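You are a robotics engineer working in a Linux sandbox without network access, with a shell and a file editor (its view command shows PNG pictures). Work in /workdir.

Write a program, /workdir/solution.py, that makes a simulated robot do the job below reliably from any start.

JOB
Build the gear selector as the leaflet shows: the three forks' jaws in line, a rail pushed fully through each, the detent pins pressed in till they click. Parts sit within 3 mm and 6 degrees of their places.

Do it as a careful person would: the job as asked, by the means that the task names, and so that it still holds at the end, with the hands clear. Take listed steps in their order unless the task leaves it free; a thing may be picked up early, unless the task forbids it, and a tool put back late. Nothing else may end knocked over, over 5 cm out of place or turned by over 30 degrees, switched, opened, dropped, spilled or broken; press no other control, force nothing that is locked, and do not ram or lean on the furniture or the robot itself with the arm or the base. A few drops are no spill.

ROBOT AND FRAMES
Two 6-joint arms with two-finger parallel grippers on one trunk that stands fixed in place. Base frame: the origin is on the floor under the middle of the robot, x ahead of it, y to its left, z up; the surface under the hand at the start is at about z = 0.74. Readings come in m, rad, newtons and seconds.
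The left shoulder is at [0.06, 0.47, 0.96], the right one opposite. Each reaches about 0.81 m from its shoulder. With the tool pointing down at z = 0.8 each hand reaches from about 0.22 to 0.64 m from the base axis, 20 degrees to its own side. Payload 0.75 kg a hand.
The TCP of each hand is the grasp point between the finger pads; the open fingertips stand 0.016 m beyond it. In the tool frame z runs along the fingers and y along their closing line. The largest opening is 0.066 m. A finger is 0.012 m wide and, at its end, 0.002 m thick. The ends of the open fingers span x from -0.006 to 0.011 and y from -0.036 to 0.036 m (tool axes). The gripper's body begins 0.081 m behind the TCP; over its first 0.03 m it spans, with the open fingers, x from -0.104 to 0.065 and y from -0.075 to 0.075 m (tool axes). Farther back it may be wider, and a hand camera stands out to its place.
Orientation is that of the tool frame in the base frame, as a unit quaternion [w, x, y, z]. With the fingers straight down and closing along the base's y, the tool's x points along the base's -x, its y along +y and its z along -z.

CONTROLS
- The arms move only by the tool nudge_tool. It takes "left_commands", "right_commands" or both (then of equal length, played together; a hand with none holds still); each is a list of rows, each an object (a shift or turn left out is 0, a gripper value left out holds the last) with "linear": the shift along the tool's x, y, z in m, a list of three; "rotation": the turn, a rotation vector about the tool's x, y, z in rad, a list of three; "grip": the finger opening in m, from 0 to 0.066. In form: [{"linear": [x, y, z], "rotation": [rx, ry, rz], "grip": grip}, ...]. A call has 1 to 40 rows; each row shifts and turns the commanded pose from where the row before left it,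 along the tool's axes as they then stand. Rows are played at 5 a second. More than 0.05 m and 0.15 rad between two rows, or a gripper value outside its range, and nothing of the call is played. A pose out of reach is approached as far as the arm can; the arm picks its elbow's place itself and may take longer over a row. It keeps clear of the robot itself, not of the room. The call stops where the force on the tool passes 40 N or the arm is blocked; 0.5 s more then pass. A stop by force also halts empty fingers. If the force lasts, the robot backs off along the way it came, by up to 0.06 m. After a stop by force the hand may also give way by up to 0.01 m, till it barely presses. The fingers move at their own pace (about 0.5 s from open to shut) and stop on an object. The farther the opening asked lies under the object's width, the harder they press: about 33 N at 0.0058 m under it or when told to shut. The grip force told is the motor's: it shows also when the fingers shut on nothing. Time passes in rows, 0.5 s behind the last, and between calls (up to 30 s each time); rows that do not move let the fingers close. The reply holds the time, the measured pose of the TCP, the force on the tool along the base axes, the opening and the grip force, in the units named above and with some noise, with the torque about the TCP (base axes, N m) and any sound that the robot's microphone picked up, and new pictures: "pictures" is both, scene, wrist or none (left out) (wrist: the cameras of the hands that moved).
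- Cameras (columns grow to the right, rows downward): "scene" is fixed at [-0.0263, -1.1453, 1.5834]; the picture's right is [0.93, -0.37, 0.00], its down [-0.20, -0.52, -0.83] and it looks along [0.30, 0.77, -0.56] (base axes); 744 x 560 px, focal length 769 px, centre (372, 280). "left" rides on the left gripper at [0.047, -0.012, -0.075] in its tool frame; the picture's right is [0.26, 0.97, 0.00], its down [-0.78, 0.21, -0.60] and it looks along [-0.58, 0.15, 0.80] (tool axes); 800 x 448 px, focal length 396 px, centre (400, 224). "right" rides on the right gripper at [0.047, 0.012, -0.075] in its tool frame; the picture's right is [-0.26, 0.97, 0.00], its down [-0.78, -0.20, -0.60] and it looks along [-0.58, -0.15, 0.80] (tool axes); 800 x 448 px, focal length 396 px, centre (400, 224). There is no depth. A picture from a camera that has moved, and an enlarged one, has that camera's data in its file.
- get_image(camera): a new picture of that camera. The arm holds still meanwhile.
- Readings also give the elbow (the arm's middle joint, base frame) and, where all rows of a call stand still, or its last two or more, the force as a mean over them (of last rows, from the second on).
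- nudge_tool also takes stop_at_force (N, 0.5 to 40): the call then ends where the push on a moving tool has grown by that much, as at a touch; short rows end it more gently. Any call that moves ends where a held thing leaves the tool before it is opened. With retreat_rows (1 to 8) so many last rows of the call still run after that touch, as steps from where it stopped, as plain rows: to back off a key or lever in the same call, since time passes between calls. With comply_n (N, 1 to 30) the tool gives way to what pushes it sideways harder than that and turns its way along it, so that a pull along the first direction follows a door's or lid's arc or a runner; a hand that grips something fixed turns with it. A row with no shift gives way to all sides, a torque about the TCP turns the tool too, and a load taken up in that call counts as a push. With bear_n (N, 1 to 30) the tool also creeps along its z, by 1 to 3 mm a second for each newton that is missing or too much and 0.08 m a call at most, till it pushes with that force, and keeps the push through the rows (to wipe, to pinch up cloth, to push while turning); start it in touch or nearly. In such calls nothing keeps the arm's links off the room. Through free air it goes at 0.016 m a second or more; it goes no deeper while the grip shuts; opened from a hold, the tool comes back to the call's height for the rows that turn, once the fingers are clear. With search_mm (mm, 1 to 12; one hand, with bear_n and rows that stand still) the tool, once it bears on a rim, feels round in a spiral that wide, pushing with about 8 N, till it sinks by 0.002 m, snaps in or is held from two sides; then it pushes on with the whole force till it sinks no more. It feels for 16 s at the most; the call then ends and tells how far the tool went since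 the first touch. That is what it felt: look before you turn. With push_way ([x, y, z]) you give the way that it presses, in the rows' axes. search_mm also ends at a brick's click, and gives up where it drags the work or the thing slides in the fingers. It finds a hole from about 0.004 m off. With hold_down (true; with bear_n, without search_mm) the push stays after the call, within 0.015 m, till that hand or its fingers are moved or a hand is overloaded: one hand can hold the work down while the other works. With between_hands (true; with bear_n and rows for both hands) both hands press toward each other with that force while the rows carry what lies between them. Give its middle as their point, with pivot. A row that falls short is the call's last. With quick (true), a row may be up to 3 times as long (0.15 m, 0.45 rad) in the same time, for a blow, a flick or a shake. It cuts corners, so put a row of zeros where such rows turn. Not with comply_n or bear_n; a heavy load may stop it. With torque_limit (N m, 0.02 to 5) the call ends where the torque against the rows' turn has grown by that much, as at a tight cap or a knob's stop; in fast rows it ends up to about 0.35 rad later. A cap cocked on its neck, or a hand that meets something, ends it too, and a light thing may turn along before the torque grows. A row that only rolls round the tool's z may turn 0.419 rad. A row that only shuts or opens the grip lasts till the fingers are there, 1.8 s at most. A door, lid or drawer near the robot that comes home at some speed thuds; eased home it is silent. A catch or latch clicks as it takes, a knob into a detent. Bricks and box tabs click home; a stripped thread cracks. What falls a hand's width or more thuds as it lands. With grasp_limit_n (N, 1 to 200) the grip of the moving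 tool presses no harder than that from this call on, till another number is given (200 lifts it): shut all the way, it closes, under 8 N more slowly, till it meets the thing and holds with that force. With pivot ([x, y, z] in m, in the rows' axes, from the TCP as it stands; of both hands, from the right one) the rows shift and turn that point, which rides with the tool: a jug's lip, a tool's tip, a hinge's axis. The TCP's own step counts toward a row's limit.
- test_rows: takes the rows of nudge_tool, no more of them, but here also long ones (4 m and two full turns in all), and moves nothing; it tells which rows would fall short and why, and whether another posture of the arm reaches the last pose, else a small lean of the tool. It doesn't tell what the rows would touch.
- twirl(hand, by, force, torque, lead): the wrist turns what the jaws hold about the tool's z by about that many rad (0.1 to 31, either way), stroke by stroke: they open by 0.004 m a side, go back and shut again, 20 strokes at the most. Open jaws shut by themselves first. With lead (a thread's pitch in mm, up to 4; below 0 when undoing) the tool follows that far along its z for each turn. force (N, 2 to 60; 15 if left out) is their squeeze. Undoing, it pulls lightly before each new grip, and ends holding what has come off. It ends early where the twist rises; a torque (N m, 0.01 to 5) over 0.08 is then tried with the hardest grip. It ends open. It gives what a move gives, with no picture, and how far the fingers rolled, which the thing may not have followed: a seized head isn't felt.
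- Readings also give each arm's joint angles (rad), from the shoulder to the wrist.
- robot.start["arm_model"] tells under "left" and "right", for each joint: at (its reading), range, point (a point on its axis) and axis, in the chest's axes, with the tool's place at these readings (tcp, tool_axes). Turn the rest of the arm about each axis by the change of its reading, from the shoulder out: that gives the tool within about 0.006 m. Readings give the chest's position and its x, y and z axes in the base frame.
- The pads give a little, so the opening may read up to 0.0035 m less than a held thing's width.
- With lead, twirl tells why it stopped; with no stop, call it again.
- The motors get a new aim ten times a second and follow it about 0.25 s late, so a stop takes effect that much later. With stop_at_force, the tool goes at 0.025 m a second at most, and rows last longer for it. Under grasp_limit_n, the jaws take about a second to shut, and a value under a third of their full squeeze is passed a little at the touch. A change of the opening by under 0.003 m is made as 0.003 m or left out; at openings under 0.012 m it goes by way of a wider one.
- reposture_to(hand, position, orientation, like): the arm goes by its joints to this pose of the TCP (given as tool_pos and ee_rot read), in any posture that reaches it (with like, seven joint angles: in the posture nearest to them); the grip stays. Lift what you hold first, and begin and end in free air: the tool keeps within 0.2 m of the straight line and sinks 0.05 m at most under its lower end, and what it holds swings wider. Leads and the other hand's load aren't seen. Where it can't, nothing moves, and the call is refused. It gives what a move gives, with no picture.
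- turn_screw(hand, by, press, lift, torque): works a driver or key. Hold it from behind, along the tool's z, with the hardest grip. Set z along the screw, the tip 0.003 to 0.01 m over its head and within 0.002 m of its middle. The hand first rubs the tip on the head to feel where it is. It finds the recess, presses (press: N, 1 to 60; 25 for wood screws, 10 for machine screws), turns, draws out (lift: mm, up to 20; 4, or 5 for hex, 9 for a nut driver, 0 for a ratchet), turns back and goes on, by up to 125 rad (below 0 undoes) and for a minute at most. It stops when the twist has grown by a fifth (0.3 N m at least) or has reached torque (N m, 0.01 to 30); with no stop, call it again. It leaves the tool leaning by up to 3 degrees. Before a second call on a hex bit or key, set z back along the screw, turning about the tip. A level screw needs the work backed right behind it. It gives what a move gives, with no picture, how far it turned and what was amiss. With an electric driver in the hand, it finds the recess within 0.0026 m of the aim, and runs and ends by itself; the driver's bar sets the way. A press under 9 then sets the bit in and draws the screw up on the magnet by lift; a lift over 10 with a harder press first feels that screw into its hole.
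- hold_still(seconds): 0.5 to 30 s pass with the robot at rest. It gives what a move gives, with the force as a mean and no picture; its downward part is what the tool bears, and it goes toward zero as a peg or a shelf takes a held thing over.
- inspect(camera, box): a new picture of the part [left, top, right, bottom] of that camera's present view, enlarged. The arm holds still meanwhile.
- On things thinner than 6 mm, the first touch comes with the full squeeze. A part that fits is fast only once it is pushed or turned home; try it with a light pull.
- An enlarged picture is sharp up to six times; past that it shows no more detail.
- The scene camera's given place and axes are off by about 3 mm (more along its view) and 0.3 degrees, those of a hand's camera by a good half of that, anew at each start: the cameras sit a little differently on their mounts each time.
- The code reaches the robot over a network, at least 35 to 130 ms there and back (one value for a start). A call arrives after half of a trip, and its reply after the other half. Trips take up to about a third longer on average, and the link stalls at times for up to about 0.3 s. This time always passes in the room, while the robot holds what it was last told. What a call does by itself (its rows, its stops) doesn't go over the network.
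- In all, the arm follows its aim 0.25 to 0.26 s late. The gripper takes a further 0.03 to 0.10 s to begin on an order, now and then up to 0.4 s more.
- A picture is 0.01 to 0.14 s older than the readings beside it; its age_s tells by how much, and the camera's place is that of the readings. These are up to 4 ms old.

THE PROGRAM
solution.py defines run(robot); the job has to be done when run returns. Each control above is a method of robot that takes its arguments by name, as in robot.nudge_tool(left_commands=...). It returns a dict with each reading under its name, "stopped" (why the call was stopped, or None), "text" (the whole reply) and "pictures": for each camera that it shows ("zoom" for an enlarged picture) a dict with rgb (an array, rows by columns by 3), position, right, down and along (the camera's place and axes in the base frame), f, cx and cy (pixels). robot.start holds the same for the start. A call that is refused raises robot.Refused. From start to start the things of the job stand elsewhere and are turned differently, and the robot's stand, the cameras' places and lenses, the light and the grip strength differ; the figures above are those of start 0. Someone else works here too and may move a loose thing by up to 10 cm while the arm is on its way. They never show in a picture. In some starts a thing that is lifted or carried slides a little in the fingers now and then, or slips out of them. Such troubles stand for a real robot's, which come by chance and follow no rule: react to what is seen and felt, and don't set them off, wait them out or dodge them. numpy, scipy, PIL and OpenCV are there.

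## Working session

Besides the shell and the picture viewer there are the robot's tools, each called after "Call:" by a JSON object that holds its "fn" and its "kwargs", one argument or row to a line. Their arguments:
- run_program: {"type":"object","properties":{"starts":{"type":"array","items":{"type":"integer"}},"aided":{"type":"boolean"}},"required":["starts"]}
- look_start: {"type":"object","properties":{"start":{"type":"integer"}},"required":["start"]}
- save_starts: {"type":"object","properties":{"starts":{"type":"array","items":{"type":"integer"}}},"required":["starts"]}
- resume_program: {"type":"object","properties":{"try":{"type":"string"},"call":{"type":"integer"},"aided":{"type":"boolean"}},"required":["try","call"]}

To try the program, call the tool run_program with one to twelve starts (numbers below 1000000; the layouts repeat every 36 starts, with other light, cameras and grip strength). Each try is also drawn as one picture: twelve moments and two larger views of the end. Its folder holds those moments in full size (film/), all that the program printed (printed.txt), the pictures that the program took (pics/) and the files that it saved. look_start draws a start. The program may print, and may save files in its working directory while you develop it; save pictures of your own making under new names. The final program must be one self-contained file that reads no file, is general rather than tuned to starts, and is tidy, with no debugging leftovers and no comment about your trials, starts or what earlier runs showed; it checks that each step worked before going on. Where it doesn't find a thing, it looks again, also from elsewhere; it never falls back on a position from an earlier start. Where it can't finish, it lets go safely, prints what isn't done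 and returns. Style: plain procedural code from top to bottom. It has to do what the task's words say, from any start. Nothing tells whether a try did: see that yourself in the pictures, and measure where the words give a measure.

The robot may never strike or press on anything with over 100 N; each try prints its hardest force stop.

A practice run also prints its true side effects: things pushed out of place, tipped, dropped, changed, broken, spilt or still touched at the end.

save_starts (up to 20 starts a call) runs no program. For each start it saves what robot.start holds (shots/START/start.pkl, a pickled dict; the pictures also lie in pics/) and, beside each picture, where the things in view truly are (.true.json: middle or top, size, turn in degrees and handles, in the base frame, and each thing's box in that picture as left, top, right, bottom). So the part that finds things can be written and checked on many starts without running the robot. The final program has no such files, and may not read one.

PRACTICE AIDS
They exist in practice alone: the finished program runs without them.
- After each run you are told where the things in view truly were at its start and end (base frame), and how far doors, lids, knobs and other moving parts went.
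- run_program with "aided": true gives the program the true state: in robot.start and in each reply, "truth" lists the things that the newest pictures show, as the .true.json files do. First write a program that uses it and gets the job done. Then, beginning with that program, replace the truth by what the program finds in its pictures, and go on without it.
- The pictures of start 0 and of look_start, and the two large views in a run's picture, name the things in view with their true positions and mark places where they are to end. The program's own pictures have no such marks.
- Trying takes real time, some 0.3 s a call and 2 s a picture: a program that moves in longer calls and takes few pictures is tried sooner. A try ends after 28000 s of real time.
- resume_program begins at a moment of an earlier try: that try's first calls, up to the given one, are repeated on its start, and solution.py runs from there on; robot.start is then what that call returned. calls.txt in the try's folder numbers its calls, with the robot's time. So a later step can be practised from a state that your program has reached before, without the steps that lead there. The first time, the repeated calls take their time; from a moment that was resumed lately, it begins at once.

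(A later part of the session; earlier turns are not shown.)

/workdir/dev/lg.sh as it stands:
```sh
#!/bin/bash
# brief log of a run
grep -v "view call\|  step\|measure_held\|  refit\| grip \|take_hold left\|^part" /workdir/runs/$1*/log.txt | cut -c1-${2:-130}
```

Call:
{"fn": "run_program", "kwargs": {
  "starts": [143,132,133,134,135,140,141,142,122,136]
}}

```text
start 143: the program ran to its end; ended at 3287 s after 1959 calls; force stops 1, the hardest at 40 N; side effects: none; picture: runs/033_start143/film.png
truly, at the start (base frame, m): cranked fork middle [0.505, 0.225, 0.799], turned 0.0 degrees; straight fork middle [0.319, 0.202, 0.795], turned 127.0 degrees; cranked fork middle [0.565, 0.225, 0.799], turned 0.0 degrees; shift rail middle [0.398, -0.158, 0.747], turned -17.0 degrees; shift rail middle [0.426, -0.27, 0.749], turned 170.0 degrees; shift rail middle [0.579, -0.041, 0.747], turned 95.0 degrees; detent pin middle [0.435, 0.312, 0.749], turned -147.0 degrees; detent pin middle [0.279, 0.083, 0.749], turned 6.0 degrees; detent pin middle [0.62, 0.142, 0.749], turned 21.0 degrees
truly, at the end (base frame, m): cranked fork middle [0.413, 0.012, 0.815], turned -90.0 degrees; straight fork middle [0.42, -0.03, 0.815], turned -90.0 degrees; cranked fork middle [0.427, -0.072, 0.815], turned 90.0 degrees; shift rail middle [0.458, -0.023, 0.78], turned -90.0 degrees; shift rail middle [0.42, -0.023, 0.78], turned -90.0 degrees; shift rail middle [0.382, -0.023, 0.78], turned -90.0 degrees; detent pin middle [0.458, 0.06, 0.798], turned 82.0 degrees; detent pin middle [0.382, 0.06, 0.798], turned -173.0 degrees; detent pin middle [0.42, 0.06, 0.799], turned 89.0 degrees
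Trouble: the right arm was stopped: stopped in row 10 (right hand): the held thing left the tool; the commanded pose is now the measured one
Trouble: the cranked fork has slipped out of the fingers
Trouble: the straight fork isn't where it was
Trouble: the cranked fork isn't where it was
Trouble: the left arm was stopped: stopped in row 9 (left hand): the force on the tool passed its limit at 40 N (the readings are from after the stop); the commanded pose is now the measured one
Trouble: the left arm was stopped: stopped in row 25 (left hand): the held thing left the tool; the commanded pose is now the measured one
Trouble: the rail has slipped out of the fingers
The gear selector is built.

start 132: the program ran to its end; ended at 2689 s after 1545 calls; force stops 0; side effects: none; picture: runs/033_start132/film.png
truly, at the start (base frame, m): cranked fork middle [0.505, 0.225, 0.799], turned 0.0 degrees; straight fork middle [0.439, 0.311, 0.795], turned 11.0 degrees; cranked fork middle [0.565, 0.225, 0.799], turned 0.0 degrees; shift rail middle [0.508, -0.281, 0.762], turned -90.0 degrees; shift rail middle [0.55, -0.281, 0.762], turned -90.0 degrees; shift rail middle [0.44, -0.358, 0.747], turned 71.0 degrees; detent pin middle [0.376, 0.133, 0.749], turned 177.0 degrees; detent pin middle [0.293, 0.002, 0.749], turned 90.0 degrees; detent pin middle [0.532, 0.069, 0.749], turned -46.0 degrees
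truly, at the end (base frame, m): cranked fork middle [0.412, 0.012, 0.815], turned -90.0 degrees; straight fork middle [0.42, -0.03, 0.815], turned -90.0 degrees; cranked fork middle [0.428, -0.072, 0.815], turned 90.0 degrees; shift rail middle [0.42, -0.023, 0.78], turned -90.0 degrees; shift rail middle [0.382, -0.023, 0.78], turned -90.0 degrees; shift rail middle [0.458, -0.023, 0.78], turned -90.0 degrees; detent pin middle [0.382, 0.06, 0.798], turned 148.0 degrees; detent pin middle [0.458, 0.06, 0.798], turned 88.0 degrees; detent pin middle [0.42, 0.06, 0.798], turned 87.0 degrees
The gear selector is built.

start 133: the program ran to its end; ended at 2423 s after 1536 calls; force stops 0; side effects: none; picture: runs/033_start133/film.png
truly, at the start (base frame, m): cranked fork middle [0.505, 0.226, 0.799], turned 0.0 degrees; straight fork middle [0.7, 0.214, 0.795], turned 78.0 degrees; cranked fork middle [0.565, 0.226, 0.799], turned 0.0 degrees; shift rail middle [0.394, -0.266, 0.747], turned -53.0 degrees; shift rail middle [0.55, -0.28, 0.762], turned -90.0 degrees; shift rail middle [0.592, -0.28, 0.762], turned -90.0 degrees; detent pin middle [0.56, 0.307, 0.749], turned -148.0 degrees; detent pin middle [0.302, 0.075, 0.749], turned 40.0 degrees; detent pin middle [0.281, -0.022, 0.749], turned -139.0 degrees
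truly, at the end (base frame, m): cranked fork middle [0.412, 0.013, 0.815], turned -90.0 degrees; straight fork middle [0.42, -0.029, 0.815], turned 90.0 degrees; cranked fork middle [0.427, -0.071, 0.815], turned 90.0 degrees; shift rail middle [0.458, -0.023, 0.78], turned -90.0 degrees; shift rail middle [0.42, -0.023, 0.78], turned -90.0 degrees; shift rail middle [0.382, -0.023, 0.78], turned -90.0 degrees; detent pin middle [0.42, 0.06, 0.799], turned 91.0 degrees; detent pin middle [0.458, 0.06, 0.799], turned 89.0 degrees; detent pin middle [0.382, 0.06, 0.798], turned -37.0 degrees
Trouble: the left arm was stopped: stopped in row 8 (left hand): the held thing left the tool; the commanded pose is now the measured one
Trouble: the cranked fork has slipped out of the fingers
Trouble: the right arm was stopped: stopped in row 8 (right hand): the held thing left the tool; the commanded pose is now the measured one
Trouble: the rail has slipped out of the fingers
Trouble: the pin isn't where it was
The gear selector is built.

start 134: the program ran to its end; ended at 3631 s after 2108 calls; force stops 0; side effects: none; picture: runs/033_start134/film.png
truly, at the start (base frame, m): cranked fork middle [0.505, 0.176, 0.799], turned 0.0 degrees; straight fork middle [0.527, 0.28, 0.795], turned 140.0 degrees; cranked fork middle [0.565, 0.176, 0.799], turned 0.0 degrees; shift rail middle [0.471, -0.401, 0.747], turned -68.0 degrees; shift rail middle [0.55, -0.33, 0.762], turned -90.0 degrees; shift rail middle [0.559, -0.048, 0.747], turned -67.0 degrees; detent pin middle [0.431, 0.233, 0.749], turned 22.0 degrees; detent pin middle [0.364, 0.077, 0.749], turned 0.0 degrees; detent pin middle [0.393, -0.192, 0.749], turned 169.0 degrees
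truly, at the end (base frame, m): cranked fork middle [0.412, -0.037, 0.815], turned -90.0 degrees; straight fork middle [0.42, -0.079, 0.815], turned 90.0 degrees; cranked fork middle [0.427, -0.122, 0.815], turned 90.0 degrees; shift rail middle [0.458, -0.073, 0.78], turned -90.0 degrees; shift rail middle [0.42, -0.073, 0.78], turned -90.0 degrees; shift rail middle [0.382, -0.073, 0.78], turned -90.0 degrees; detent pin middle [0.458, 0.01, 0.799], turned 146.0 degrees; detent pin middle [0.364, 0.077, 0.749], turned 0.0 degrees; detent pin middle [0.42, 0.01, 0.798], turned 123.0 degrees
Trouble: no way to bring a straight fork to its place
Trouble: the rail isn't where it was
Trouble: no way to bring a pin to its place
Trouble: no way to bring a pin to its place
Trouble: no way to bring a pin to its place
Trouble: no way to bring a pin to its place
Trouble: no way to bring a pin to its place
Trouble: no way to bring a pin to its place
Trouble: no way to bring a pin to its place
Trouble: no way to bring a pin to its place
Trouble: no way to bring a pin to its place
Trouble: no way to bring a pin to its place
Trouble: no way to bring a pin to its place
Trouble: no way to bring a pin to its place
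Trouble: no way to bring a pin to its place
Trouble: no way to bring a pin to its place
Trouble: no way to bring a pin to its place
Trouble: no way to bring a pin to its place
Trouble: no way to bring a pin to its place
Not done: the near lane's pin

start 135: the program ran to its end; ended at 2263 s after 1423 calls; force stops 0; side effects: none; picture: runs/033_start135/film.png
truly, at the start (base frame, m): cranked fork middle [0.455, 0.276, 0.799], turned 0.0 degrees; straight fork middle [0.471, -0.025, 0.795], turned -116.0 degrees; cranked fork middle [0.515, 0.276, 0.799], turned 0.0 degrees; shift rail middle [0.36, -0.254, 0.747], turned 52.0 degrees; shift rail middle [0.5, -0.23, 0.762], turned -90.0 degrees; shift rail middle [0.542, -0.23, 0.762], turned -90.0 degrees; detent pin middle [0.554, 0.163, 0.749], turned -101.0 degrees; detent pin middle [0.484, 0.083, 0.749], turned 54.0 degrees; detent pin middle [0.563, 0.023, 0.749], turned 35.0 degrees; leaflet middle [0.716, -0.059, 0.873], turned -92.0 degrees
truly, at the end (base frame, m): cranked fork middle [0.362, 0.063, 0.815], turned -90.0 degrees; straight fork middle [0.37, 0.021, 0.815], turned -90.0 degrees; cranked fork middle [0.377, -0.021, 0.815], turned 90.0 degrees; shift rail middle [0.408, 0.027, 0.78], turned -90.0 degrees; shift rail middle [0.37, 0.027, 0.78], turned -90.0 degrees; shift rail middle [0.332, 0.027, 0.78], turned -90.0 degrees; detent pin middle [0.408, 0.11, 0.799], turned 53.0 degrees; detent pin middle [0.37, 0.11, 0.798], turned 28.0 degrees; detent pin middle [0.332, 0.11, 0.798], turned 157.0 degrees
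Trouble: the fingers didn't close well on the pin
Trouble: the pin isn't where it was
The gear selector is built.

start 140: the program ran to its end; ended at 2098 s after 1380 calls; force stops 0; side effects: none; picture: runs/033_start140/film.png
truly, at the start (base frame, m): cranked fork middle [0.455, 0.225, 0.799], turned 0.0 degrees; straight fork middle [0.405, 0.351, 0.795], turned -167.0 degrees; cranked fork middle [0.515, 0.225, 0.799], turned 0.0 degrees; shift rail middle [0.458, -0.281, 0.762], turned -90.0 degrees; shift rail middle [0.5, -0.281, 0.762], turned -90.0 degrees; shift rail middle [0.37, -0.283, 0.747], turned -111.0 degrees; detent pin middle [0.59, 0.162, 0.749], turned -37.0 degrees; detent pin middle [0.412, 0.124, 0.749], turned 7.0 degrees; detent pin middle [0.498, -0.04, 0.749], turned 37.0 degrees
truly, at the end (base frame, m): cranked fork middle [0.378, -0.072, 0.815], turned 90.0 degrees; straight fork middle [0.37, -0.03, 0.815], turned 90.0 degrees; cranked fork middle [0.362, 0.012, 0.815], turned -90.0 degrees; shift rail middle [0.37, -0.023, 0.78], turned -90.0 degrees; shift rail middle [0.332, -0.023, 0.78], turned -90.0 degrees; shift rail middle [0.408, -0.023, 0.78], turned -90.0 degrees; detent pin middle [0.408, 0.06, 0.799], turned 158.0 degrees; detent pin middle [0.332, 0.06, 0.798], turned 38.0 degrees; detent pin middle [0.37, 0.06, 0.798], turned 167.0 degrees
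The gear selector is built.

start 141: the program ran to its end; ended at 2709 s after 1687 calls; force stops 0; side effects: none; picture: runs/033_start141/film.png
truly, at the start (base frame, m): cranked fork middle [0.505, 0.125, 0.799], turned 0.0 degrees; straight fork middle [0.535, 0.013, 0.795], turned 104.0 degrees; cranked fork middle [0.565, 0.125, 0.799], turned 0.0 degrees; shift rail middle [0.371, -0.325, 0.747], turned 43.0 degrees; shift rail middle [0.557, -0.143, 0.747], turned 79.0 degrees; shift rail middle [0.592, -0.381, 0.762], turned -90.0 degrees; detent pin middle [0.316, -0.036, 0.749], turned -20.0 degrees; detent pin middle [0.311, 0.134, 0.749], turned 120.0 degrees; detent pin middle [0.491, 0.223, 0.749], turned 137.0 degrees
truly, at the end (base frame, m): cranked fork middle [0.413, -0.088, 0.815], turned -90.0 degrees; straight fork middle [0.42, -0.13, 0.815], turned 90.0 degrees; cranked fork middle [0.427, -0.172, 0.815], turned 90.0 degrees; shift rail middle [0.458, -0.123, 0.78], turned -90.0 degrees; shift rail middle [0.382, -0.123, 0.78], turned -90.0 degrees; shift rail middle [0.42, -0.123, 0.78], turned -90.0 degrees; detent pin middle [0.458, -0.04, 0.799], turned 125.0 degrees; detent pin middle [0.382, -0.04, 0.798], turned 80.0 degrees; detent pin middle [0.42, -0.04, 0.799], turned 97.0 degrees
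Trouble: the right arm was stopped: stopped in row 9 (right hand): the held thing left the tool; the commanded pose is now the measured one
Trouble: the cranked fork has slipped out of the fingers
Trouble: the rail isn't where it was
The gear selector is built.

start 142: the program ran to its end; ended at 2076 s after 1330 calls; force stops 0; side effects: none; picture: runs/033_start142/film.png
truly, at the start (base frame, m): cranked fork middle [0.455, 0.275, 0.799], turned 0.0 degrees; straight fork middle [0.49, 0.079, 0.795], turned 122.0 degrees; cranked fork middle [0.515, 0.275, 0.799], turned 0.0 degrees; shift rail middle [0.458, -0.231, 0.762], turned -90.0 degrees; shift rail middle [0.567, -0.34, 0.747], turned 78.0 degrees; shift rail middle [0.383, -0.283, 0.747], turned -103.0 degrees; detent pin middle [0.323, 0.382, 0.749], turned 96.0 degrees; detent pin middle [0.269, 0.206, 0.749], turned -43.0 degrees; detent pin middle [0.581, 0.12, 0.749], turned -45.0 degrees; leaflet middle [0.73, 0.043, 0.873], turned -93.0 degrees
truly, at the end (base frame, m): cranked fork middle [0.363, 0.062, 0.815], turned -90.0 degrees; straight fork middle [0.37, 0.02, 0.815], turned 90.0 degrees; cranked fork middle [0.378, -0.022, 0.815], turned 90.0 degrees; shift rail middle [0.37, 0.027, 0.78], turned -90.0 degrees; shift rail middle [0.332, 0.027, 0.78], turned -90.0 degrees; shift rail middle [0.408, 0.027, 0.78], turned -90.0 degrees; detent pin middle [0.408, 0.11, 0.798], turned 158.0 degrees; detent pin middle [0.332, 0.11, 0.798], turned 120.0 degrees; detent pin middle [0.37, 0.11, 0.798], turned 80.0 degrees
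The gear selector is built.

start 122: the program ran to its end; ended at 2342 s after 1501 calls; force stops 0; side effects: none; picture: runs/033_start122/film.png
truly, at the start (base frame, m): cranked fork middle [0.505, 0.076, 0.799], turned 0.0 degrees; straight fork middle [0.56, -0.174, 0.795], turned 10.0 degrees; cranked fork middle [0.565, 0.076, 0.799], turned 0.0 degrees; shift rail middle [0.431, -0.276, 0.758], turned -1.0 degrees; shift rail middle [0.44, -0.368, 0.75], turned -34.0 degrees; shift rail middle [0.592, -0.43, 0.762], turned -90.0 degrees; detent pin middle [0.61, 0.161, 0.749], turned 149.0 degrees; detent pin middle [0.553, -0.013, 0.749], turned -36.0 degrees; detent pin middle [0.327, -0.217, 0.749], turned -24.0 degrees
truly, at the end (base frame, m): cranked fork middle [0.413, -0.137, 0.815], turned -90.0 degrees; straight fork middle [0.42, -0.179, 0.815], turned 90.0 degrees; cranked fork middle [0.428, -0.221, 0.815], turned 90.0 degrees; shift rail middle [0.382, -0.173, 0.78], turned -90.0 degrees; shift rail middle [0.42, -0.173, 0.78], turned -90.0 degrees; shift rail middle [0.458, -0.173, 0.78], turned -90.0 degrees; detent pin middle [0.42, -0.09, 0.798], turned 115.0 degrees; detent pin middle [0.382, -0.09, 0.798], turned 92.0 degrees; detent pin middle [0.458, -0.09, 0.798], turned 147.0 degrees
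Trouble: the pin isn't where it was
The gear selector is built.

start 136: the program ran to its end; ended at 2167 s after 1364 calls; force stops 0; side effects: none; picture: runs/033_start136/film.png
truly, at the start (base frame, m): cranked fork middle [0.505, 0.225, 0.799], turned 0.0 degrees; straight fork middle [0.57, 0.056, 0.795], turned -73.0 degrees; cranked fork middle [0.565, 0.225, 0.799], turned 0.0 degrees; shift rail middle [0.456, -0.362, 0.747], turned -65.0 degrees; shift rail middle [0.55, -0.281, 0.762], turned -90.0 degrees; shift rail middle [0.686, -0.295, 0.75], turned 179.0 degrees; detent pin middle [0.268, 0.039, 0.749], turned -129.0 degrees; detent pin middle [0.537, 0.322, 0.749], turned -95.0 degrees; detent pin middle [0.435, 0.281, 0.749], turned -94.0 degrees
truly, at the end (base frame, m): cranked fork middle [0.412, 0.012, 0.815], turned -90.0 degrees; straight fork middle [0.42, -0.03, 0.815], turned -90.0 degrees; cranked fork middle [0.428, -0.072, 0.815], turned 90.0 degrees; shift rail middle [0.458, -0.023, 0.78], turned -90.0 degrees; shift rail middle [0.382, -0.023, 0.78], turned -90.0 degrees; shift rail middle [0.42, -0.023, 0.78], turned -90.0 degrees; detent pin middle [0.382, 0.06, 0.798], turned 80.0 degrees; detent pin middle [0.42, 0.06, 0.798], turned 90.0 degrees; detent pin middle [0.458, 0.06, 0.799], turned 83.0 degrees
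The gear selector is built.
```

```bash
cd /workdir; grep -c . runs/033_start134/log.txt; grep "^part\|TROUBLE\|^MOVE\|SURVEY" runs/033_start134/log.txt | cut -c1-130 | head -90
```

```text
1487
SURVEY 38
part cranked fork [ 84.7 231.6  62. ] [0.01 0.   1.  ] 0.54
part cranked fork [144.6 231.7  62.3] [0. 0. 1.] 0.50
part pin [ -23.6 -132.4    9. ] [-0.98  0.19 -0.02] 0.69
part pin [-56.3 133.5   8.6] [ 0.    1.   -0.01] 0.65
part pin [  7.8 291.5   9. ] [ 0.93  0.37 -0.01] 0.59
part rail [139.3  11.7   7.8] [-0.4   0.92 -0.01] 0.45
part rail [  50.9 -342.     7.9] [-0.38  0.93 -0.01] 0.56
part rail [ 129.7 -270.8   22.1] [-0.  1. -0.] 0.53
MOVE 211 cra l c3.0(0.6+1.9) w10 tilt 14/14 z99 cpu 101
SURVEY 321
part cranked fork [-11.9  22.5  78.2] [0. 0. 1.] 0.54
part cranked fork [144.6 231.7  62.3] [0. 0. 1.] 0.50
part pin [ -23.6 -132.4    9. ] [-0.98  0.19 -0.02] 0.69
part pin [-56.3 133.5   8.6] [ 0.    1.   -0.01] 0.65
part pin [  7.8 291.5   9. ] [ 0.93  0.37 -0.01] 0.59
part rail [139.3  11.7   7.8] [-0.4   0.92 -0.01] 0.45
part rail [  50.9 -342.     7.9] [-0.38  0.93 -0.01] 0.56
part rail [ 129.7 -270.8   22.1] [-0.  1. -0.] 0.53
part straight fork [106.3 339.7  58.7] [ 0. -0.  1.] 0.47
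TROUBLE in work_on 376 no way to bring a straight fork to its place
MOVE 382 str l c3.9(1.4+2.1) w10 tilt 29/29 z99 cpu 119
MOVE 460 cra l RELAY c6.0(0.6+1.9) w10 tilt 14/14 z99 cpu 127
MOVE 527 cra r c3.0(0.6+1.9) w10 tilt 0/0 z99 cpu 135
MOVE 596 rai r c1.1(0.4+0.7) w12 tilt 14/14 z69 cpu 147
MOVE 764 rai r c2.1(0.5+0.9) w12 tilt 14/14 z94 cpu 161
MOVE 996 rai r RELAY c7.4(2.2+0.6) w12 tilt 20/14 z92 cpu 179
TROUBLE in take_hold 1000 the rail isn't where it was
SURVEY 1001
part cranked fork [-11.9  22.5  78.2] [0. 0. 1.] 0.54
part cranked fork [ 12.  -61.7  78. ] [-0.01 -0.    1.  ] 0.50
part pin [ -23.6 -132.4    9. ] [-0.98  0.19 -0.02] 0.69
part pin [-56.3 133.5   8.6] [ 0.    1.   -0.01] 0.65
part pin [  7.8 291.5   9. ] [ 0.93  0.37 -0.01] 0.59
part rail [ 38.1 -13.4  39.8] [ 0.  1. -0.] 0.56
part rail [  0.2 -13.5  39.8] [-0.  1.  0.] 0.53
part straight fork [ -0.1 -19.5  78.1] [-0.  0.  1.] 0.47
part rail [142.9  62.5   8. ] [-0.27  0.96 -0.02] 0.49
MOVE 1040 rai r c3.8(2.9+0.9) w12 tilt 32/29 z68 cpu 193
MOVE 1223 pin l c3.5(0.6+2.9) w18 tilt 24/65 z5 cpu 211
MOVE 1355 pin r RELAY c17.1(9.5+0.6) w27 tilt 37/0 z13 cpu 232
MOVE 1404 pin l c3.5(0.6+2.9) w18 tilt 25/65 z5 cpu 242
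SURVEY 1536
part cranked fork [-11.9  22.5  78.2] [0. 0. 1.] 0.54
part cranked fork [ 12.  -61.7  78. ] [-0.01 -0.    1.  ] 0.50
part pin [ 0.  70.  62.5] [ 0.01 -0.   -1.  ] 0.69
part pin [37.7 69.9 62.8] [ 0.02  0.   -1.  ] 0.59
part rail [ 38.1 -13.4  39.8] [ 0.  1. -0.] 0.56
part rail [  0.2 -13.5  39.8] [-0.  1.  0.] 0.53
part straight fork [ -0.1 -19.5  78.1] [-0.  0.  1.] 0.47
part rail [-38.  -13.5  39.6] [-0.  1. -0.] 0.49
part pin [-56.3 133.3   8.9] [0. 1. 0.] 0.66
TROUBLE in work_on 1564 no way to bring a pin to its place
SURVEY 1570
part cranked fork [-11.9  22.5  78.2] [0. 0. 1.] 0.54
part cranked fork [ 12.  -61.7  78. ] [-0.01 -0.    1.  ] 0.50
part pin [ 0.  70.  62.5] [ 0.01 -0.   -1.  ] 0.69
part pin [37.7 69.9 62.8] [ 0.02  0.   -1.  ] 0.59
part rail [ 38.1 -13.4  39.8] [ 0.  1. -0.] 0.56
part rail [  0.2 -13.5  39.8] [-0.  1.  0.] 0.53
part straight fork [ -0.1 -19.5  78.1] [-0.  0.  1.] 0.47
part rail [-38.  -13.5  39.6] [-0.  1. -0.] 0.49
part pin [-56.3 133.4   8.9] [ 0.  1. -0.] 0.66
TROUBLE in work_on 1598 no way to bring a pin to its place
SURVEY 1604
part cranked fork [-11.9  22.5  78.2] [0. 0. 1.] 0.54
part cranked fork [ 12.  -61.7  78. ] [-0.01 -0.    1.  ] 0.50
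part pin [ 0.  70.  62.5] [ 0.01 -0.   -1.  ] 0.69
part pin [37.7 69.9 62.8] [ 0.02  0.   -1.  ] 0.59
part rail [ 38.1 -13.4  39.8] [ 0.  1. -0.] 0.56
part rail [  0.2 -13.5  39.8] [-0.  1.  0.] 0.53
part straight fork [ -0.1 -19.5  78.1] [-0.  0.  1.] 0.47
part rail [-38.  -13.5  39.6] [-0.  1. -0.] 0.49
part pin [-56.3 133.4   8.9] [0. 1. 0.] 0.66
TROUBLE in work_on 1632 no way to bring a pin to its place
SURVEY 1638
part cranked fork [-11.9  22.5  78.2] [0. 0. 1.] 0.54
part cranked fork [ 12.  -61.7  78. ] [-0.01 -0.    1.  ] 0.50
part pin [ 0.  70.  62.5] [ 0.01 -0.   -1.  ] 0.69
part pin [37.7 69.9 62.8] [ 0.02  0.   -1.  ] 0.59
part rail [ 38.1 -13.4  39.8] [ 0.  1. -0.] 0.56
part rail [  0.2 -13.5  39.8] [-0.  1.  0.] 0.53
part straight fork [ -0.1 -19.5  78.1] [-0.  0.  1.] 0.47
part rail [-38.  -13.5  39.6] [-0.  1. -0.] 0.49
part pin [-56.2 133.4   9. ] [ 0.  1. -0.] 0.66
TROUBLE in work_on 1666 no way to bring a pin to its place
SURVEY 1672
part cranked fork [-11.9  22.5  78.2] [0. 0. 1.] 0.54
part cranked fork [ 12.  -61.7  78. ] [-0.01 -0.    1.  ] 0.50
part pin [ 0.  70.  62.5] [ 0.01 -0.   -1.  ] 0.69
```

View /workdir/runs/033_start134/film.png

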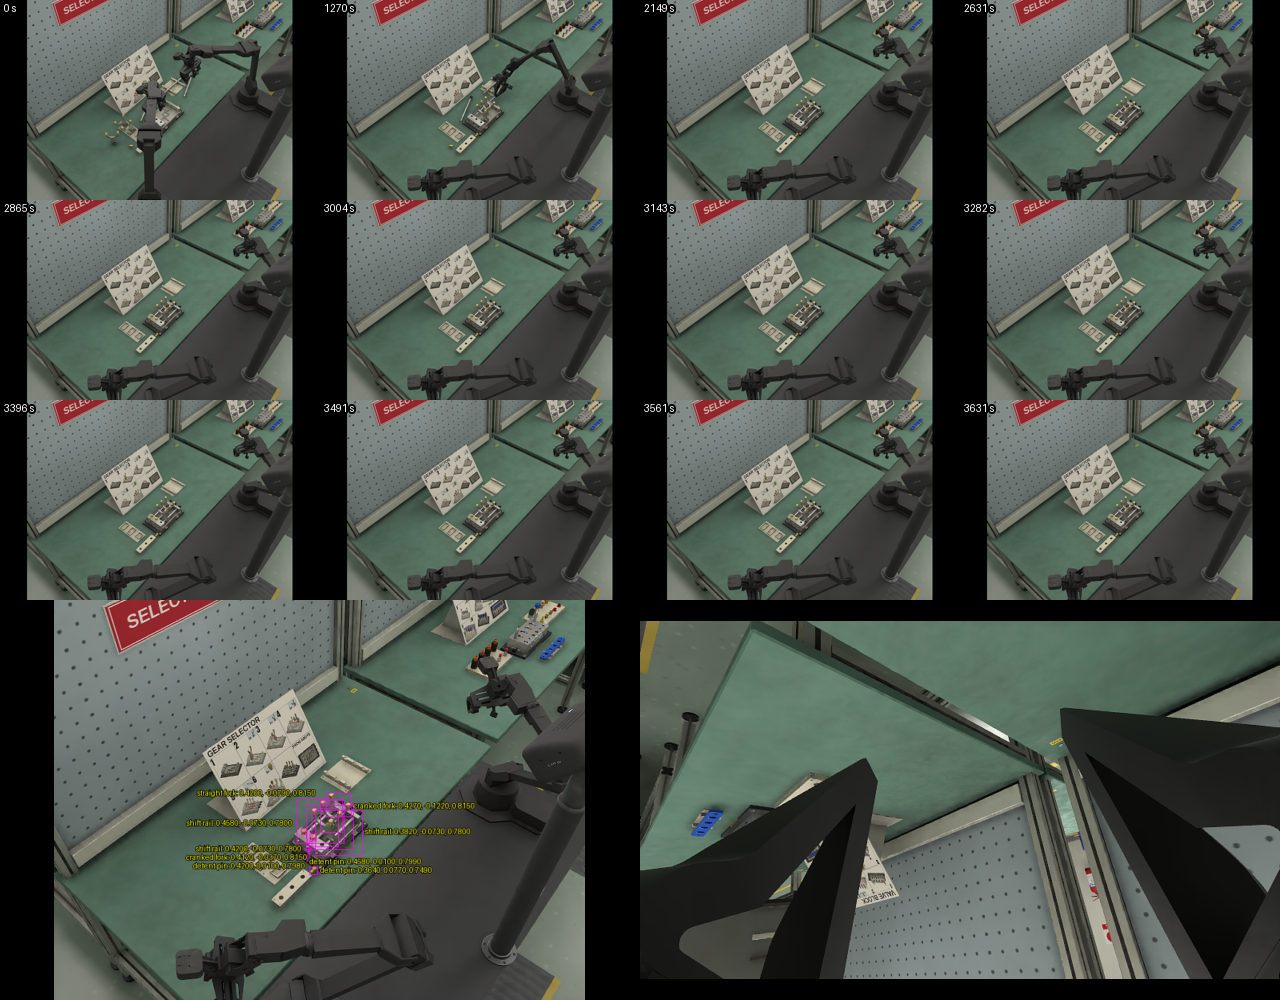

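```bash
cd /workdir; cat dev/pics.py; sed -n '/^SURVEY 1536/,/TROUBLE in work_on 1564/p' runs/033_start134/log.txt | grep -v "^part" | cut -c1-140; python3 dev/pics.py 033_start134 list 1536 1564
```

```text
from dv import *
d=load_rec(sys.argv[1]); ims=[]
if sys.argv[2]=='list':
    print([(i,n[0],k['camera']) for i,(n,k,r) in enumerate(d['calls']) if int(sys.argv[3])<=i<=int(sys.argv[4]) and isinstance(r,dict) and r.get('pictures')]); sys.exit()
for i in map(int,sys.argv[2:]):
    im=list(unpk(d['calls'][i][2])['pictures'].values())[0]['rgb']; im=cv2.resize(im,(640,int(640*im.shape[0]/im.shape[1]))); im=np.uint8(255*(im/255)**.8)
    cv2.putText(im,str(i),(5,20),0,.7,(255,255,0),2); ims.append(im)
h=max(i.shape[0] for i in ims); ims=[np.pad(i,((0,h-i.shape[0]),(0,0),(0,0))) for i in ims]+[np.zeros((h,640,3),np.uint8)]*(len(ims)%2)
cv2.imwrite('/workdir/tmp/a.png',np.vstack([np.hstack(ims[k:k+2]) for k in range(0,len(ims),2)])[...,::-1])
SURVEY 1536
  view call 1537 scene q 0.68 n 2181 corr 0.7mm 0.03deg
  view call 1544 left q 0.47 n 1433 corr 0.2mm 0.05deg
  view call 1547 left q 0.46 n 1841 corr 0.5mm 0.04deg
  view call 1550 left q 0.51 n 910 corr 0.3mm 0.04deg
  view call 1553 scene q 0.69 n 2175 corr 0.7mm 0.03deg
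  view call 1557 left q 0.46 n 432 corr 0.5mm 0.06deg
  refit 1559 pin q 0.63 n 241 doubt 0.48 [ 0.1  0.   0.3  0.1 -1.3  0. ] s0.70 l0.55
  refit 1559 pin q 0.63 n 241 doubt 0.48 [ 0.1  0.   0.3  0.2 -1.3 -0. ] s0.70 l0.55
  view call 1561 left q 0.45 n 965 corr 0.1mm 0.04deg
  refit 1563 pin q 0.61 n 355 doubt 0.39 [ 0.  -0.  -0.1  0.1 -0.  -0. ] s0.70 l0.55 l0.58
  refit 1563 pin q 0.61 n 355 doubt 0.39 [ 0.  -0.  -0.1  0.1 -0.  -0. ] s0.70 l0.55 l0.58
 examined 1563 pin [-56.3 133.3   8.9] [0. 1. 0.] short None 
TROUBLE in work_on 1564 no way to bring a pin to its place
[(1537, 'g', 'scene'), (1538, 'i', 'scene'), (1539, 'i', 'scene'), (1540, 'i', 'scene'), (1541, 'i', 'scene'), (1544, 'g', 'left'), (1547, 'g', 'left'), (1550, 'g', 'left'), (1553, 'g', 'scene'), (1554, 'i', 'scene'), (1557, 'g', 'left'), (1558, 'i', 'left'), (1561, 'g', 'left'), (1562, 'i', 'left')]
```

```bash
cd /workdir; python3 dev/pics.py 033_start134 1547 1554 1558 1562
```

```text
(no output)
```

View /workdir/tmp/a.png

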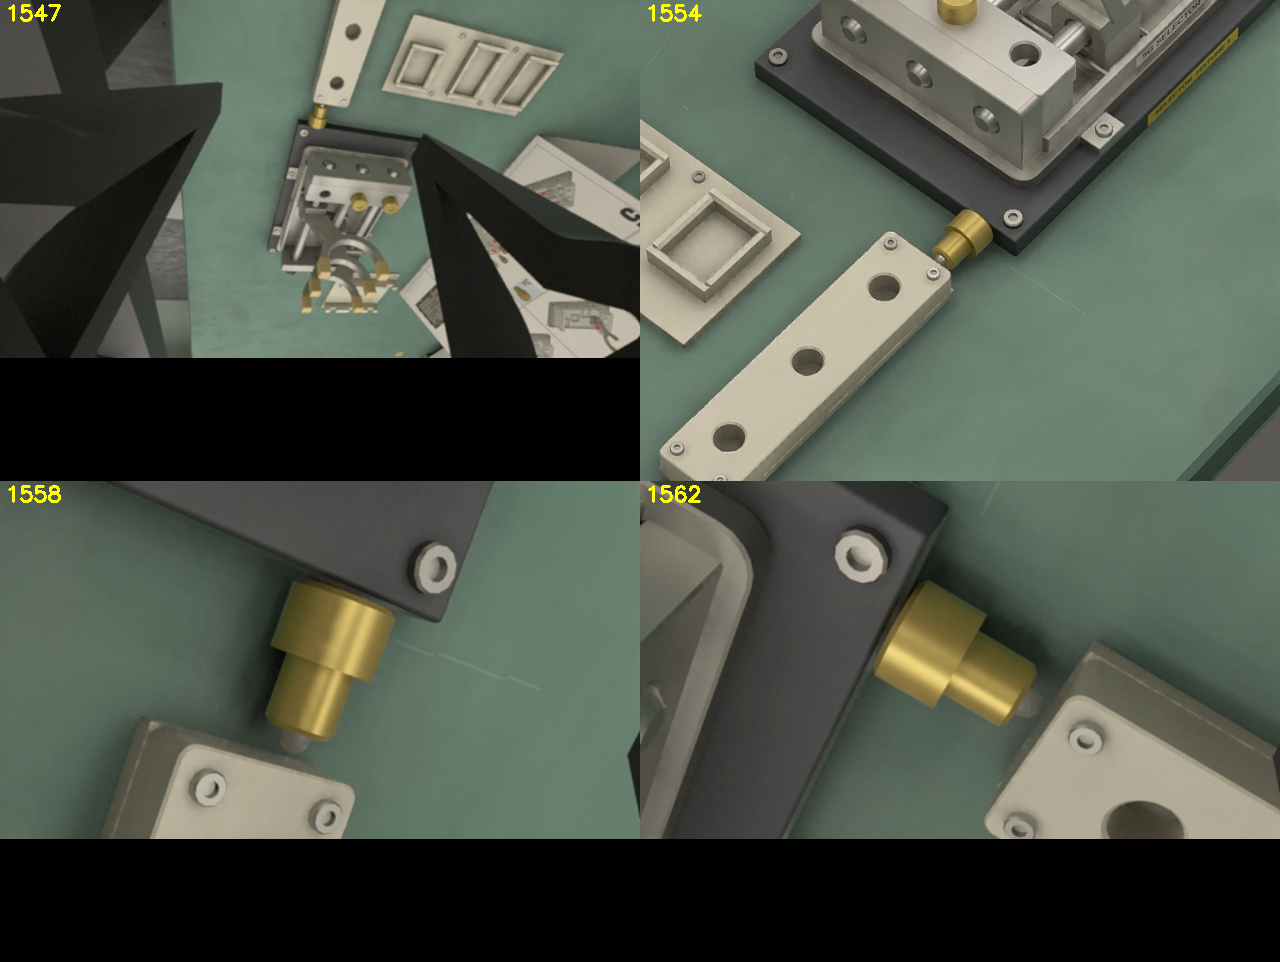

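```bash
cd /workdir; bash dev/lg.sh 033_start143 150 | grep -v "crept\|lean\|play taken" | sed -n 10,75p
```

```text
 examined 139 cranked fork [145.1 231.9  62.4] [-0. -0.  1.] short None 
MOVE 146 cra l c3.0(0.6+1.9) w10 tilt 14/14 z99 cpu 55
    stir 208 [ 0.   0.2 -0.1] [ 1. -3. 11.]
    stir 209 [-0.3  0.1 -2.3] [ 1. -2.  2.]
    stir 210 [-0.9  0.7 -4.3] [ 0. -2.  1.]
 examined 230 cranked fork [-11.4  22.4  78.6] [-0. -0.  1.] short 0.6011800551833275 [0.1 0.4 0.6]
MOVE 237 str l c3.1(0.6+1.9) w10 tilt 15/14 z99 cpu 61
 examined 307 straight fork [ -0.  -19.7  78.3] [0. 0. 1.] short 0.34112023505137046 [-0.1  0.2  0.3]
MOVE 314 cra l RELAY c6.0(0.6+1.9) w10 tilt 15/14 z99 cpu 67
 examined 379 cranked fork [-147.    11.2   58.8] [0.   0.01 1.  ] short None 
MOVE 386 cra r c3.0(0.6+1.9) w10 tilt 0/0 z99 cpu 72
  SOUND 402 heard: thud
TROUBLE in set_down 403 the right arm was stopped: stopped in row 10 (right hand): the held thing left the tool; the commanded pose is now the measure
TROUBLE in tidy_up 403 the cranked fork has slipped out of the fingers
SURVEY 405
  bench straight fork q 0.19 n 354 was 0.50
TROUBLE in examine 484 the straight fork isn't where it was
SURVEY 485
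 examined 512 cranked fork [-74.9 -26.2  32.3] [ 0.89 -0.33  0.3 ] short None 
 examined 520 straight fork [  0.6 -61.   50.8] [ 0.01 -0.94  0.33] short None 
MOVE 527 cra r RELAY c9.8(1.4+2.4) w32 tilt 12/60 z21 cpu 118
 examined 585 cranked fork [ -49.4 -344.8   58.9] [0. 0. 1.] short None 
  bench cranked fork q 0.17 n 329 was 0.50
TROUBLE in examine 599 the cranked fork isn't where it was
SURVEY 600
 examined 624 cranked fork [-11.1  54.8  64.1] [0.   0.81 0.59] short None 
MOVE 631 cra l c3.5(1.0+2.0) w10 tilt 53/0 z99 cpu 127
    stir 676 [-0.2  0.2 -1.5] [ 4. -7.  1.]
    stir 677 [-0.3  0.8 -1.2] [-7.  8. -4.]
    stir 678 [-0.6  0.8 -1.1] [-4.  6. -3.]
    stir 679 [-0.3  0.6 -1. ] [-1.  2. -2.]
    stir 680 [-0.6  0.6 -2.4] [ 5. -9.  2.]
    stir 681 [-0.7  1.1 -3.4] [ 2. -2. -2.]
 examined 700 cranked fork [-11.8  22.4  78.7] [ 0. -0.  1.] short 0.661982492475385 [-0.4  0.5  0.7]
MOVE 707 str r RELAY c8.9(0.8+2.2) w32 tilt 25/45 z23 cpu 133
 examined 758 straight fork [-144.3    4.3   58.9] [ 0. -0.  1.] short None 
MOVE 765 str r c3.0(0.6+1.9) w10 tilt 0/0 z99 cpu 138
    stir 805 [-0.1 -0.2 -0. ] [5. 6. 3.]
    stir 806 [-0.4  0.5 -0.5] [5. 7. 6.]
    stir 807 [-0.8 -0.  -0.3] [4. 7. 4.]
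    stir 808 [-1.9 -0.6 -6.3] [ 7. 12.  1.]
    stir 809 [-2.2 -1.2 -6. ] [-2. -1. -5.]
 examined 829 straight fork [  0.5 -19.7  78.4] [0. 0. 1.] short 0.3761871316758736 [0.5 0.1 0.4]
MOVE 836 cra r c3.0(0.6+1.9) w10 tilt 0/0 z99 cpu 143
 examined 896 cranked fork [ 11.7 -61.6  78.5] [-0.   -0.01  1.  ] short 0.5390400504245747 [0.4 1.  0.5]
MOVE 903 rai r c1.1(0.4+0.7) w12 tilt 16/14 z69 cpu 152
 examined 1000 rail [ 38.  -80.7  40. ] [0. 1. 0.] short 66.42948208484329 [ -0.1 -66.4  -0.2]
PUSH_RAIL 1007
 examined 1075 rail [ 38.1 -14.8  40.2] [-0.  1.  0.] short 0.495152175838399 [ 0.2 -0.5 -0. ]
MOVE 1082 rai r c1.2(0.4+0.8) w12 tilt 16/16 z69 cpu 168
 examined 1184 rail [ -0.1 -79.7  40. ] [-0.  1.  0.] short 65.41069516360223 [  0.3 -65.4  -0. ]
PUSH_RAIL 1191
 examined 1262 rail [  0.1 -13.8  40. ] [-0.  1.  0.] short -0.5449928260034227 [ 0.1  0.5 -0. ]
MOVE 1269 rai l RELAY c16.4(11.6+2.3) w12 tilt 44/44 z45 cpu 181
TROUBLE in set_down 1288 the left arm was stopped: stopped in row 9 (left hand): the force on the tool passed its limit at 40 N (the readings are from
TROUBLE in set_down 1290 the left arm was stopped: stopped in row 25 (left hand): the held thing left the tool; the commanded pose is now the measured
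TROUBLE in tidy_up 1290 the rail has slipped out of the fingers
SURVEY 1293
 examined 1325 rail [-144.8 -243.6    8.6] [ 0.09 -1.   -0.02] short None 
MOVE 1332 rai r c1.3(0.4+0.9) w12 tilt 15/14 z69 cpu 198
 examined 1435 rail [-38.  -81.7  40.3] [-0.  1.  0.] short 67.40547062343798 [  0.2 -67.4   0.3]
PUSH_RAIL 1442
 examined 1519 rail [-37.8 -13.5  40. ] [-0.  1.  0.] short -0.7615804039028404 [ 0.3  0.8 -0.2]
MOVE 1526 pin l c3.1(0.9+2.2) w18 tilt 44/45 z4 cpu 216
 felt 1573 stopped in row 3 (left hand): it sank and bears again, or is held from two sides; the commanded pose is now the measured one ['the left too
 examined 1606 pin [38.1 69.1 69.1] [ 0.01  0.04 -1.  ] short 7.061889208062084 [ 0.1 -1.3  7.1]
```

```bash
cd /workdir; grep -n -B22 -A8 "didn't close well" runs/033_start135/log.txt | grep -v "view call" | cut -c1-150 | head -50; grep -B22 -A3 "didn't close well" runs/032_start120/log.txt | grep "MOVE\|grip\|crept\|refit" | cut -c1-150
```

```text
754-  refit 1031 pin q 0.67 n 288 doubt 0.35 [-0.1 -0.1 -0.  -0.2  0.   0. ] s0.81 l0.59 l0.61
755-  refit 1031 pin q 0.67 n 288 doubt 0.35 [-0.1 -0.1 -0.1 -0.2  0.   0. ] s0.81 l0.59 l0.61
756-  refit 1031 pin q 0.47 n 273 doubt 0.39 [ 0.6 -0.7 -4.1  2.7 -5.  -0. ] s0.68 l0.26 l0.52
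757-  refit 1031 pin q 0.67 n 288 doubt 0.35 [-0.1 -0.1 -0.1 -0.2 -0.   0. ] s0.81 l0.59 l0.61
758- examined 1031 pin [37.8 69.9 62.8] [ 0.01  0.01 -1.  ] short 0.8298415098158642 [-0.3 -0.2  0.8]
760-MOVE 1038 pin l RELAY c4.6(1.2+0.6) w18 tilt 15/14 z6 cpu 145
762-  refit 1042 pin q 0.47 n 111 doubt 1.02 [ 1.1  0.   0.  -0.1  1.2 -0. ] l0.47
763-    step 1043 behind 0.0 left 31.7 side [-0.5 -1.6  0.5] rot [-9. -2.  0.] F [ 2. -1.  2.] 
764-    step 1044 behind 0.0 left 25.5 side [-1.8  1.1  0.1] rot [ 0.  1. -1.] F [ 3. -2.  3.] 
765-    step 1045 behind 0.0 left 20.1 side [-1.4  1.1 -0. ] rot [ 5.  6. -1.] F [-11.   8.   0.] 
766-    step 1046 behind 0.0 left 15.7 side [-0.6  1.  -0.1] rot [ 6.  8. -2.] F [-12.   8.   1.] 
767-    step 1047 behind 0.0 left 14.0 side [ 1.   0.2 -0.2] rot [2. 1. 0.] F [-2.  2.  2.] 
768-    step 1048 behind 0.0 left 10.5 side [ 1.1 -0.6 -0.1] rot [ 0. -1.  0.] F [1. 1. 2.] 
769-    step 1049 behind 0.0 left 7.5 side [ 1.  -1.5  0.2] rot [-3. -3.  1.] F [ 2. -1.  3.] 
770-    step 1050 behind 0.0 left 3.2 side [ 0.2 -1.1  0.2] rot [-3. -2.  0.] F [ 3. -2.  3.] 
771-    step 1051 behind 0.0 left 0.6 side [ 0.3 -0.1 -0. ] rot [-3. -3. -1.] F [ 3. -2.  3.] 
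772-    step 1052 behind 0.0 left -0.5 side [ 0.3  0.4 -0.1] rot [-3. -2. -1.] F [-4.  4.  5.] 
773- crept 1052 take_hold left -0.5
774- grip 1053 left 0 -> 0.0
775- grip 1054 left 36 -> 35.8
776:TROUBLE in take_hold 1055 the fingers didn't close well on the pin
780-  refit 1070 pin q 0.00 n 263 doubt 1.76 [-0.1  0.2 -0.4 -0.1 -0.   0. ] s0.00 l0.00
781-TROUBLE in examine 1070 the pin isn't where it was
782-SURVEY 1071
  refit 1049 rail q 0.49 n 436 doubt 0.36 [-0.  -0.   0.3 -0.3 -0.5 -0. ] s0.45 s0.49 l0.48 l0.44 l0.69 l0.48
  refit 1049 rail q 0.47 n 446 doubt 0.37 [ 0.2  0.  -0.9 -0.3 -0.6 -0. ] s0.44 s0.50 l0.47 l0.34 l0.66 l0.69
  refit 1049 rail q 0.41 n 437 doubt 0.39 [ 1.5 -0.8 -5.1 -0.6 -1.  -0. ] s0.34 s0.44 l0.47 l0.45 l0.41 l0.41
  refit 1049 rail q 0.49 n 436 doubt 0.36 [-0.  -0.   0.3 -0.3 -0.5 -0. ] s0.45 s0.49 l0.47 l0.44 l0.69 l0.48
MOVE 1056 pin l c3.4(0.5+2.9) w18 tilt 35/54 cpu 237
  refit 1060 pin q 0.51 n 136 doubt 0.84 [ 0.9  0.   0.6  0.3  0.7 -0. ] l0.51
 crept 1070 take_hold left -0.6
 grip 1071 left 0 -> 0.0
 grip 1072 left 36 -> 36.1
```

```bash
cd /workdir; sed -n '/^MOVE 1269/,/^SURVEY 1293/p' runs/033_start143/log.txt | cut -c1-170; cat dev/t62.py; cd dev; python3 t62.py 033_start143 left 1283 1291
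```

```text
MOVE 1269 rai l RELAY c16.4(11.6+2.3) w12 tilt 44/44 z45 cpu 181
  view call 1271 left q 0.58 n 57 corr 0.0mm 0.00deg
  refit 1274 rail q 0.42 n 160 doubt 1.07 [ 0.4  0.  -0.1 -0.1  0.4  0. ] l0.45 l0.35
    step 1275 behind 0.0 left 29.9 side [-0.1  1.3 -1.2] rot [-4.  3. -1.] F [-9.  6.  3.] 
    step 1276 behind 0.0 left 25.7 side [ 0.4 -0.6  0.7] rot [-3.  2. -0.] F [-11.   6.   3.] 
    step 1277 behind 0.0 left 21.4 side [-1.5 -0.4  0. ] rot [-3.  4. -3.] F [-9.  6.  3.] 
    step 1278 behind 0.0 left 17.8 side [-0.7  0.2 -0.3] rot [-3.  4. -1.] F [-10.   6.   4.] 
    step 1279 behind 0.0 left 14.3 side [ 0.2  0.5 -0.4] rot [-4.  2. -0.] F [-9.  6.  3.] 
    step 1280 behind 0.0 left 9.4 side [ 1.1  0.7 -0.4] rot [-5.  2. -0.] F [-11.   7.   4.] 
    step 1281 behind 0.0 left 5.6 side [-0.4  0.3 -0.4] rot [-4.  3. -2.] F [-11.   6.   4.] 
    step 1282 behind 0.0 left 2.1 side [ 0.2  0.3 -0.3] rot [-4.  2.  0.] F [-11.   7.   2.] 
    step 1283 behind 0.0 left 0.3 side [ 0.7  0.5 -0.3] rot [-4.  2. -0.] F [-11.   7.   3.] 
    step 1284 behind 0.0 left 0.2 side [ 0.7  0.4 -0.2] rot [-4.  3. -1.] F [-11.   7.   3.] 
 crept 1284 take_hold left 0.2
 grip 1285 left 0 -> 10.9
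TROUBLE in set_down 1288 the left arm was stopped: stopped in row 9 (left hand): the force on the tool passed its limit at 40 N (the readings are from after the stop); th
TROUBLE in set_down 1290 the left arm was stopped: stopped in row 25 (left hand): the held thing left the tool; the commanded pose is now the measured one
TROUBLE in tidy_up 1290 the rail has slipped out of the fingers
SURVEY 1293
# tool path per call, from the snapshot's calibration:  RUN hand a b
from dv import *
run,h,a,b=sys.argv[1],sys.argv[2],int(sys.argv[3]),int(sys.argv[4])
snaps=sorted(int(f.split('snap')[1][:-4]) for f in glob.glob(rundir(run)+'/snap*.pkl'))
r=at(run,min(snaps,key=lambda x:abs(x-a)))
for i in range(a,b+1):
    n,k,rep=r.calls[i]
    if not isinstance(rep,dict) or h+'_opening' not in rep: continue
    T=tool_pose(h,read_joints(rep,h)+S.errors[JOINT_ERRORS[h]])
    print(i,n[:5],len(k.get(h+'_commands',[])),'t%.1f'%rep['t'],carry(T,np.array([3,0,9.])).round(1),'y',T[:3,1].round(2),'z',T[:3,2].round(2),'op %.1f'%(rep[h+'_opening']*1e3),np.round(rep[h+'_ft_force']),(rep['stopped'] or '')[:60],sound(rep))
1283 nudge 2 t2208.6 [153.8  37.3  10.7] y [0.99 0.08 0.13] z [ 0.15 -0.68 -0.71] op 16.8 [-11.   7.   3.]  
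1284 nudge 2 t2209.6 [153.8  37.2  10.7] y [0.99 0.08 0.13] z [ 0.15 -0.68 -0.71] op 16.8 [-11.   7.   3.]  
1285 nudge 3 t2211.0 [153.5  37.   10.7] y [0.99 0.08 0.12] z [ 0.15 -0.68 -0.72] op 10.9 [-11.   7.   3.]  
1286 nudge 9 t2213.4 [149.6  36.6  38.4] y [0.99 0.08 0.11] z [ 0.13 -0.67 -0.73] op 10.9 [13. -8. -8.]  
1287 nudge 27 t2215.9 [134.9   7.4  66.4] y [0.99 0.07 0.14] z [ 0.15 -0.69 -0.71] op 10.9 [ 4. -3. -1.] stopped in row 9 (left hand): the force on the tool passed i 
1288 repos 0 t2218.4 [132.3   9.6  56. ] y [0.99 0.06 0.13] z [ 0.14 -0.68 -0.72] op 10.9 [-3.  1.  0.]  
1289 nudge 25 t2224.6 [-149.4 -173.1   49.6] y [1.   0.09 0.  ] z [ 0.06 -0.69 -0.72] op 0.0 [-1.  1. -0.] stopped in row 25 (left hand): the held thing left the tool; 
1290 repos 0 t2225.4 [-150.1 -172.    45.6] y [1.   0.08 0.  ] z [ 0.06 -0.69 -0.72] op 0.0 [-1.  0.  1.]  
1291 nudge 40 t2234.2 [-152.9  558.1  342.1] y [-0.33  0.94 -0.02] z [ 0.55  0.18 -0.82] op 0.0 [4. 1. 2.]  
```

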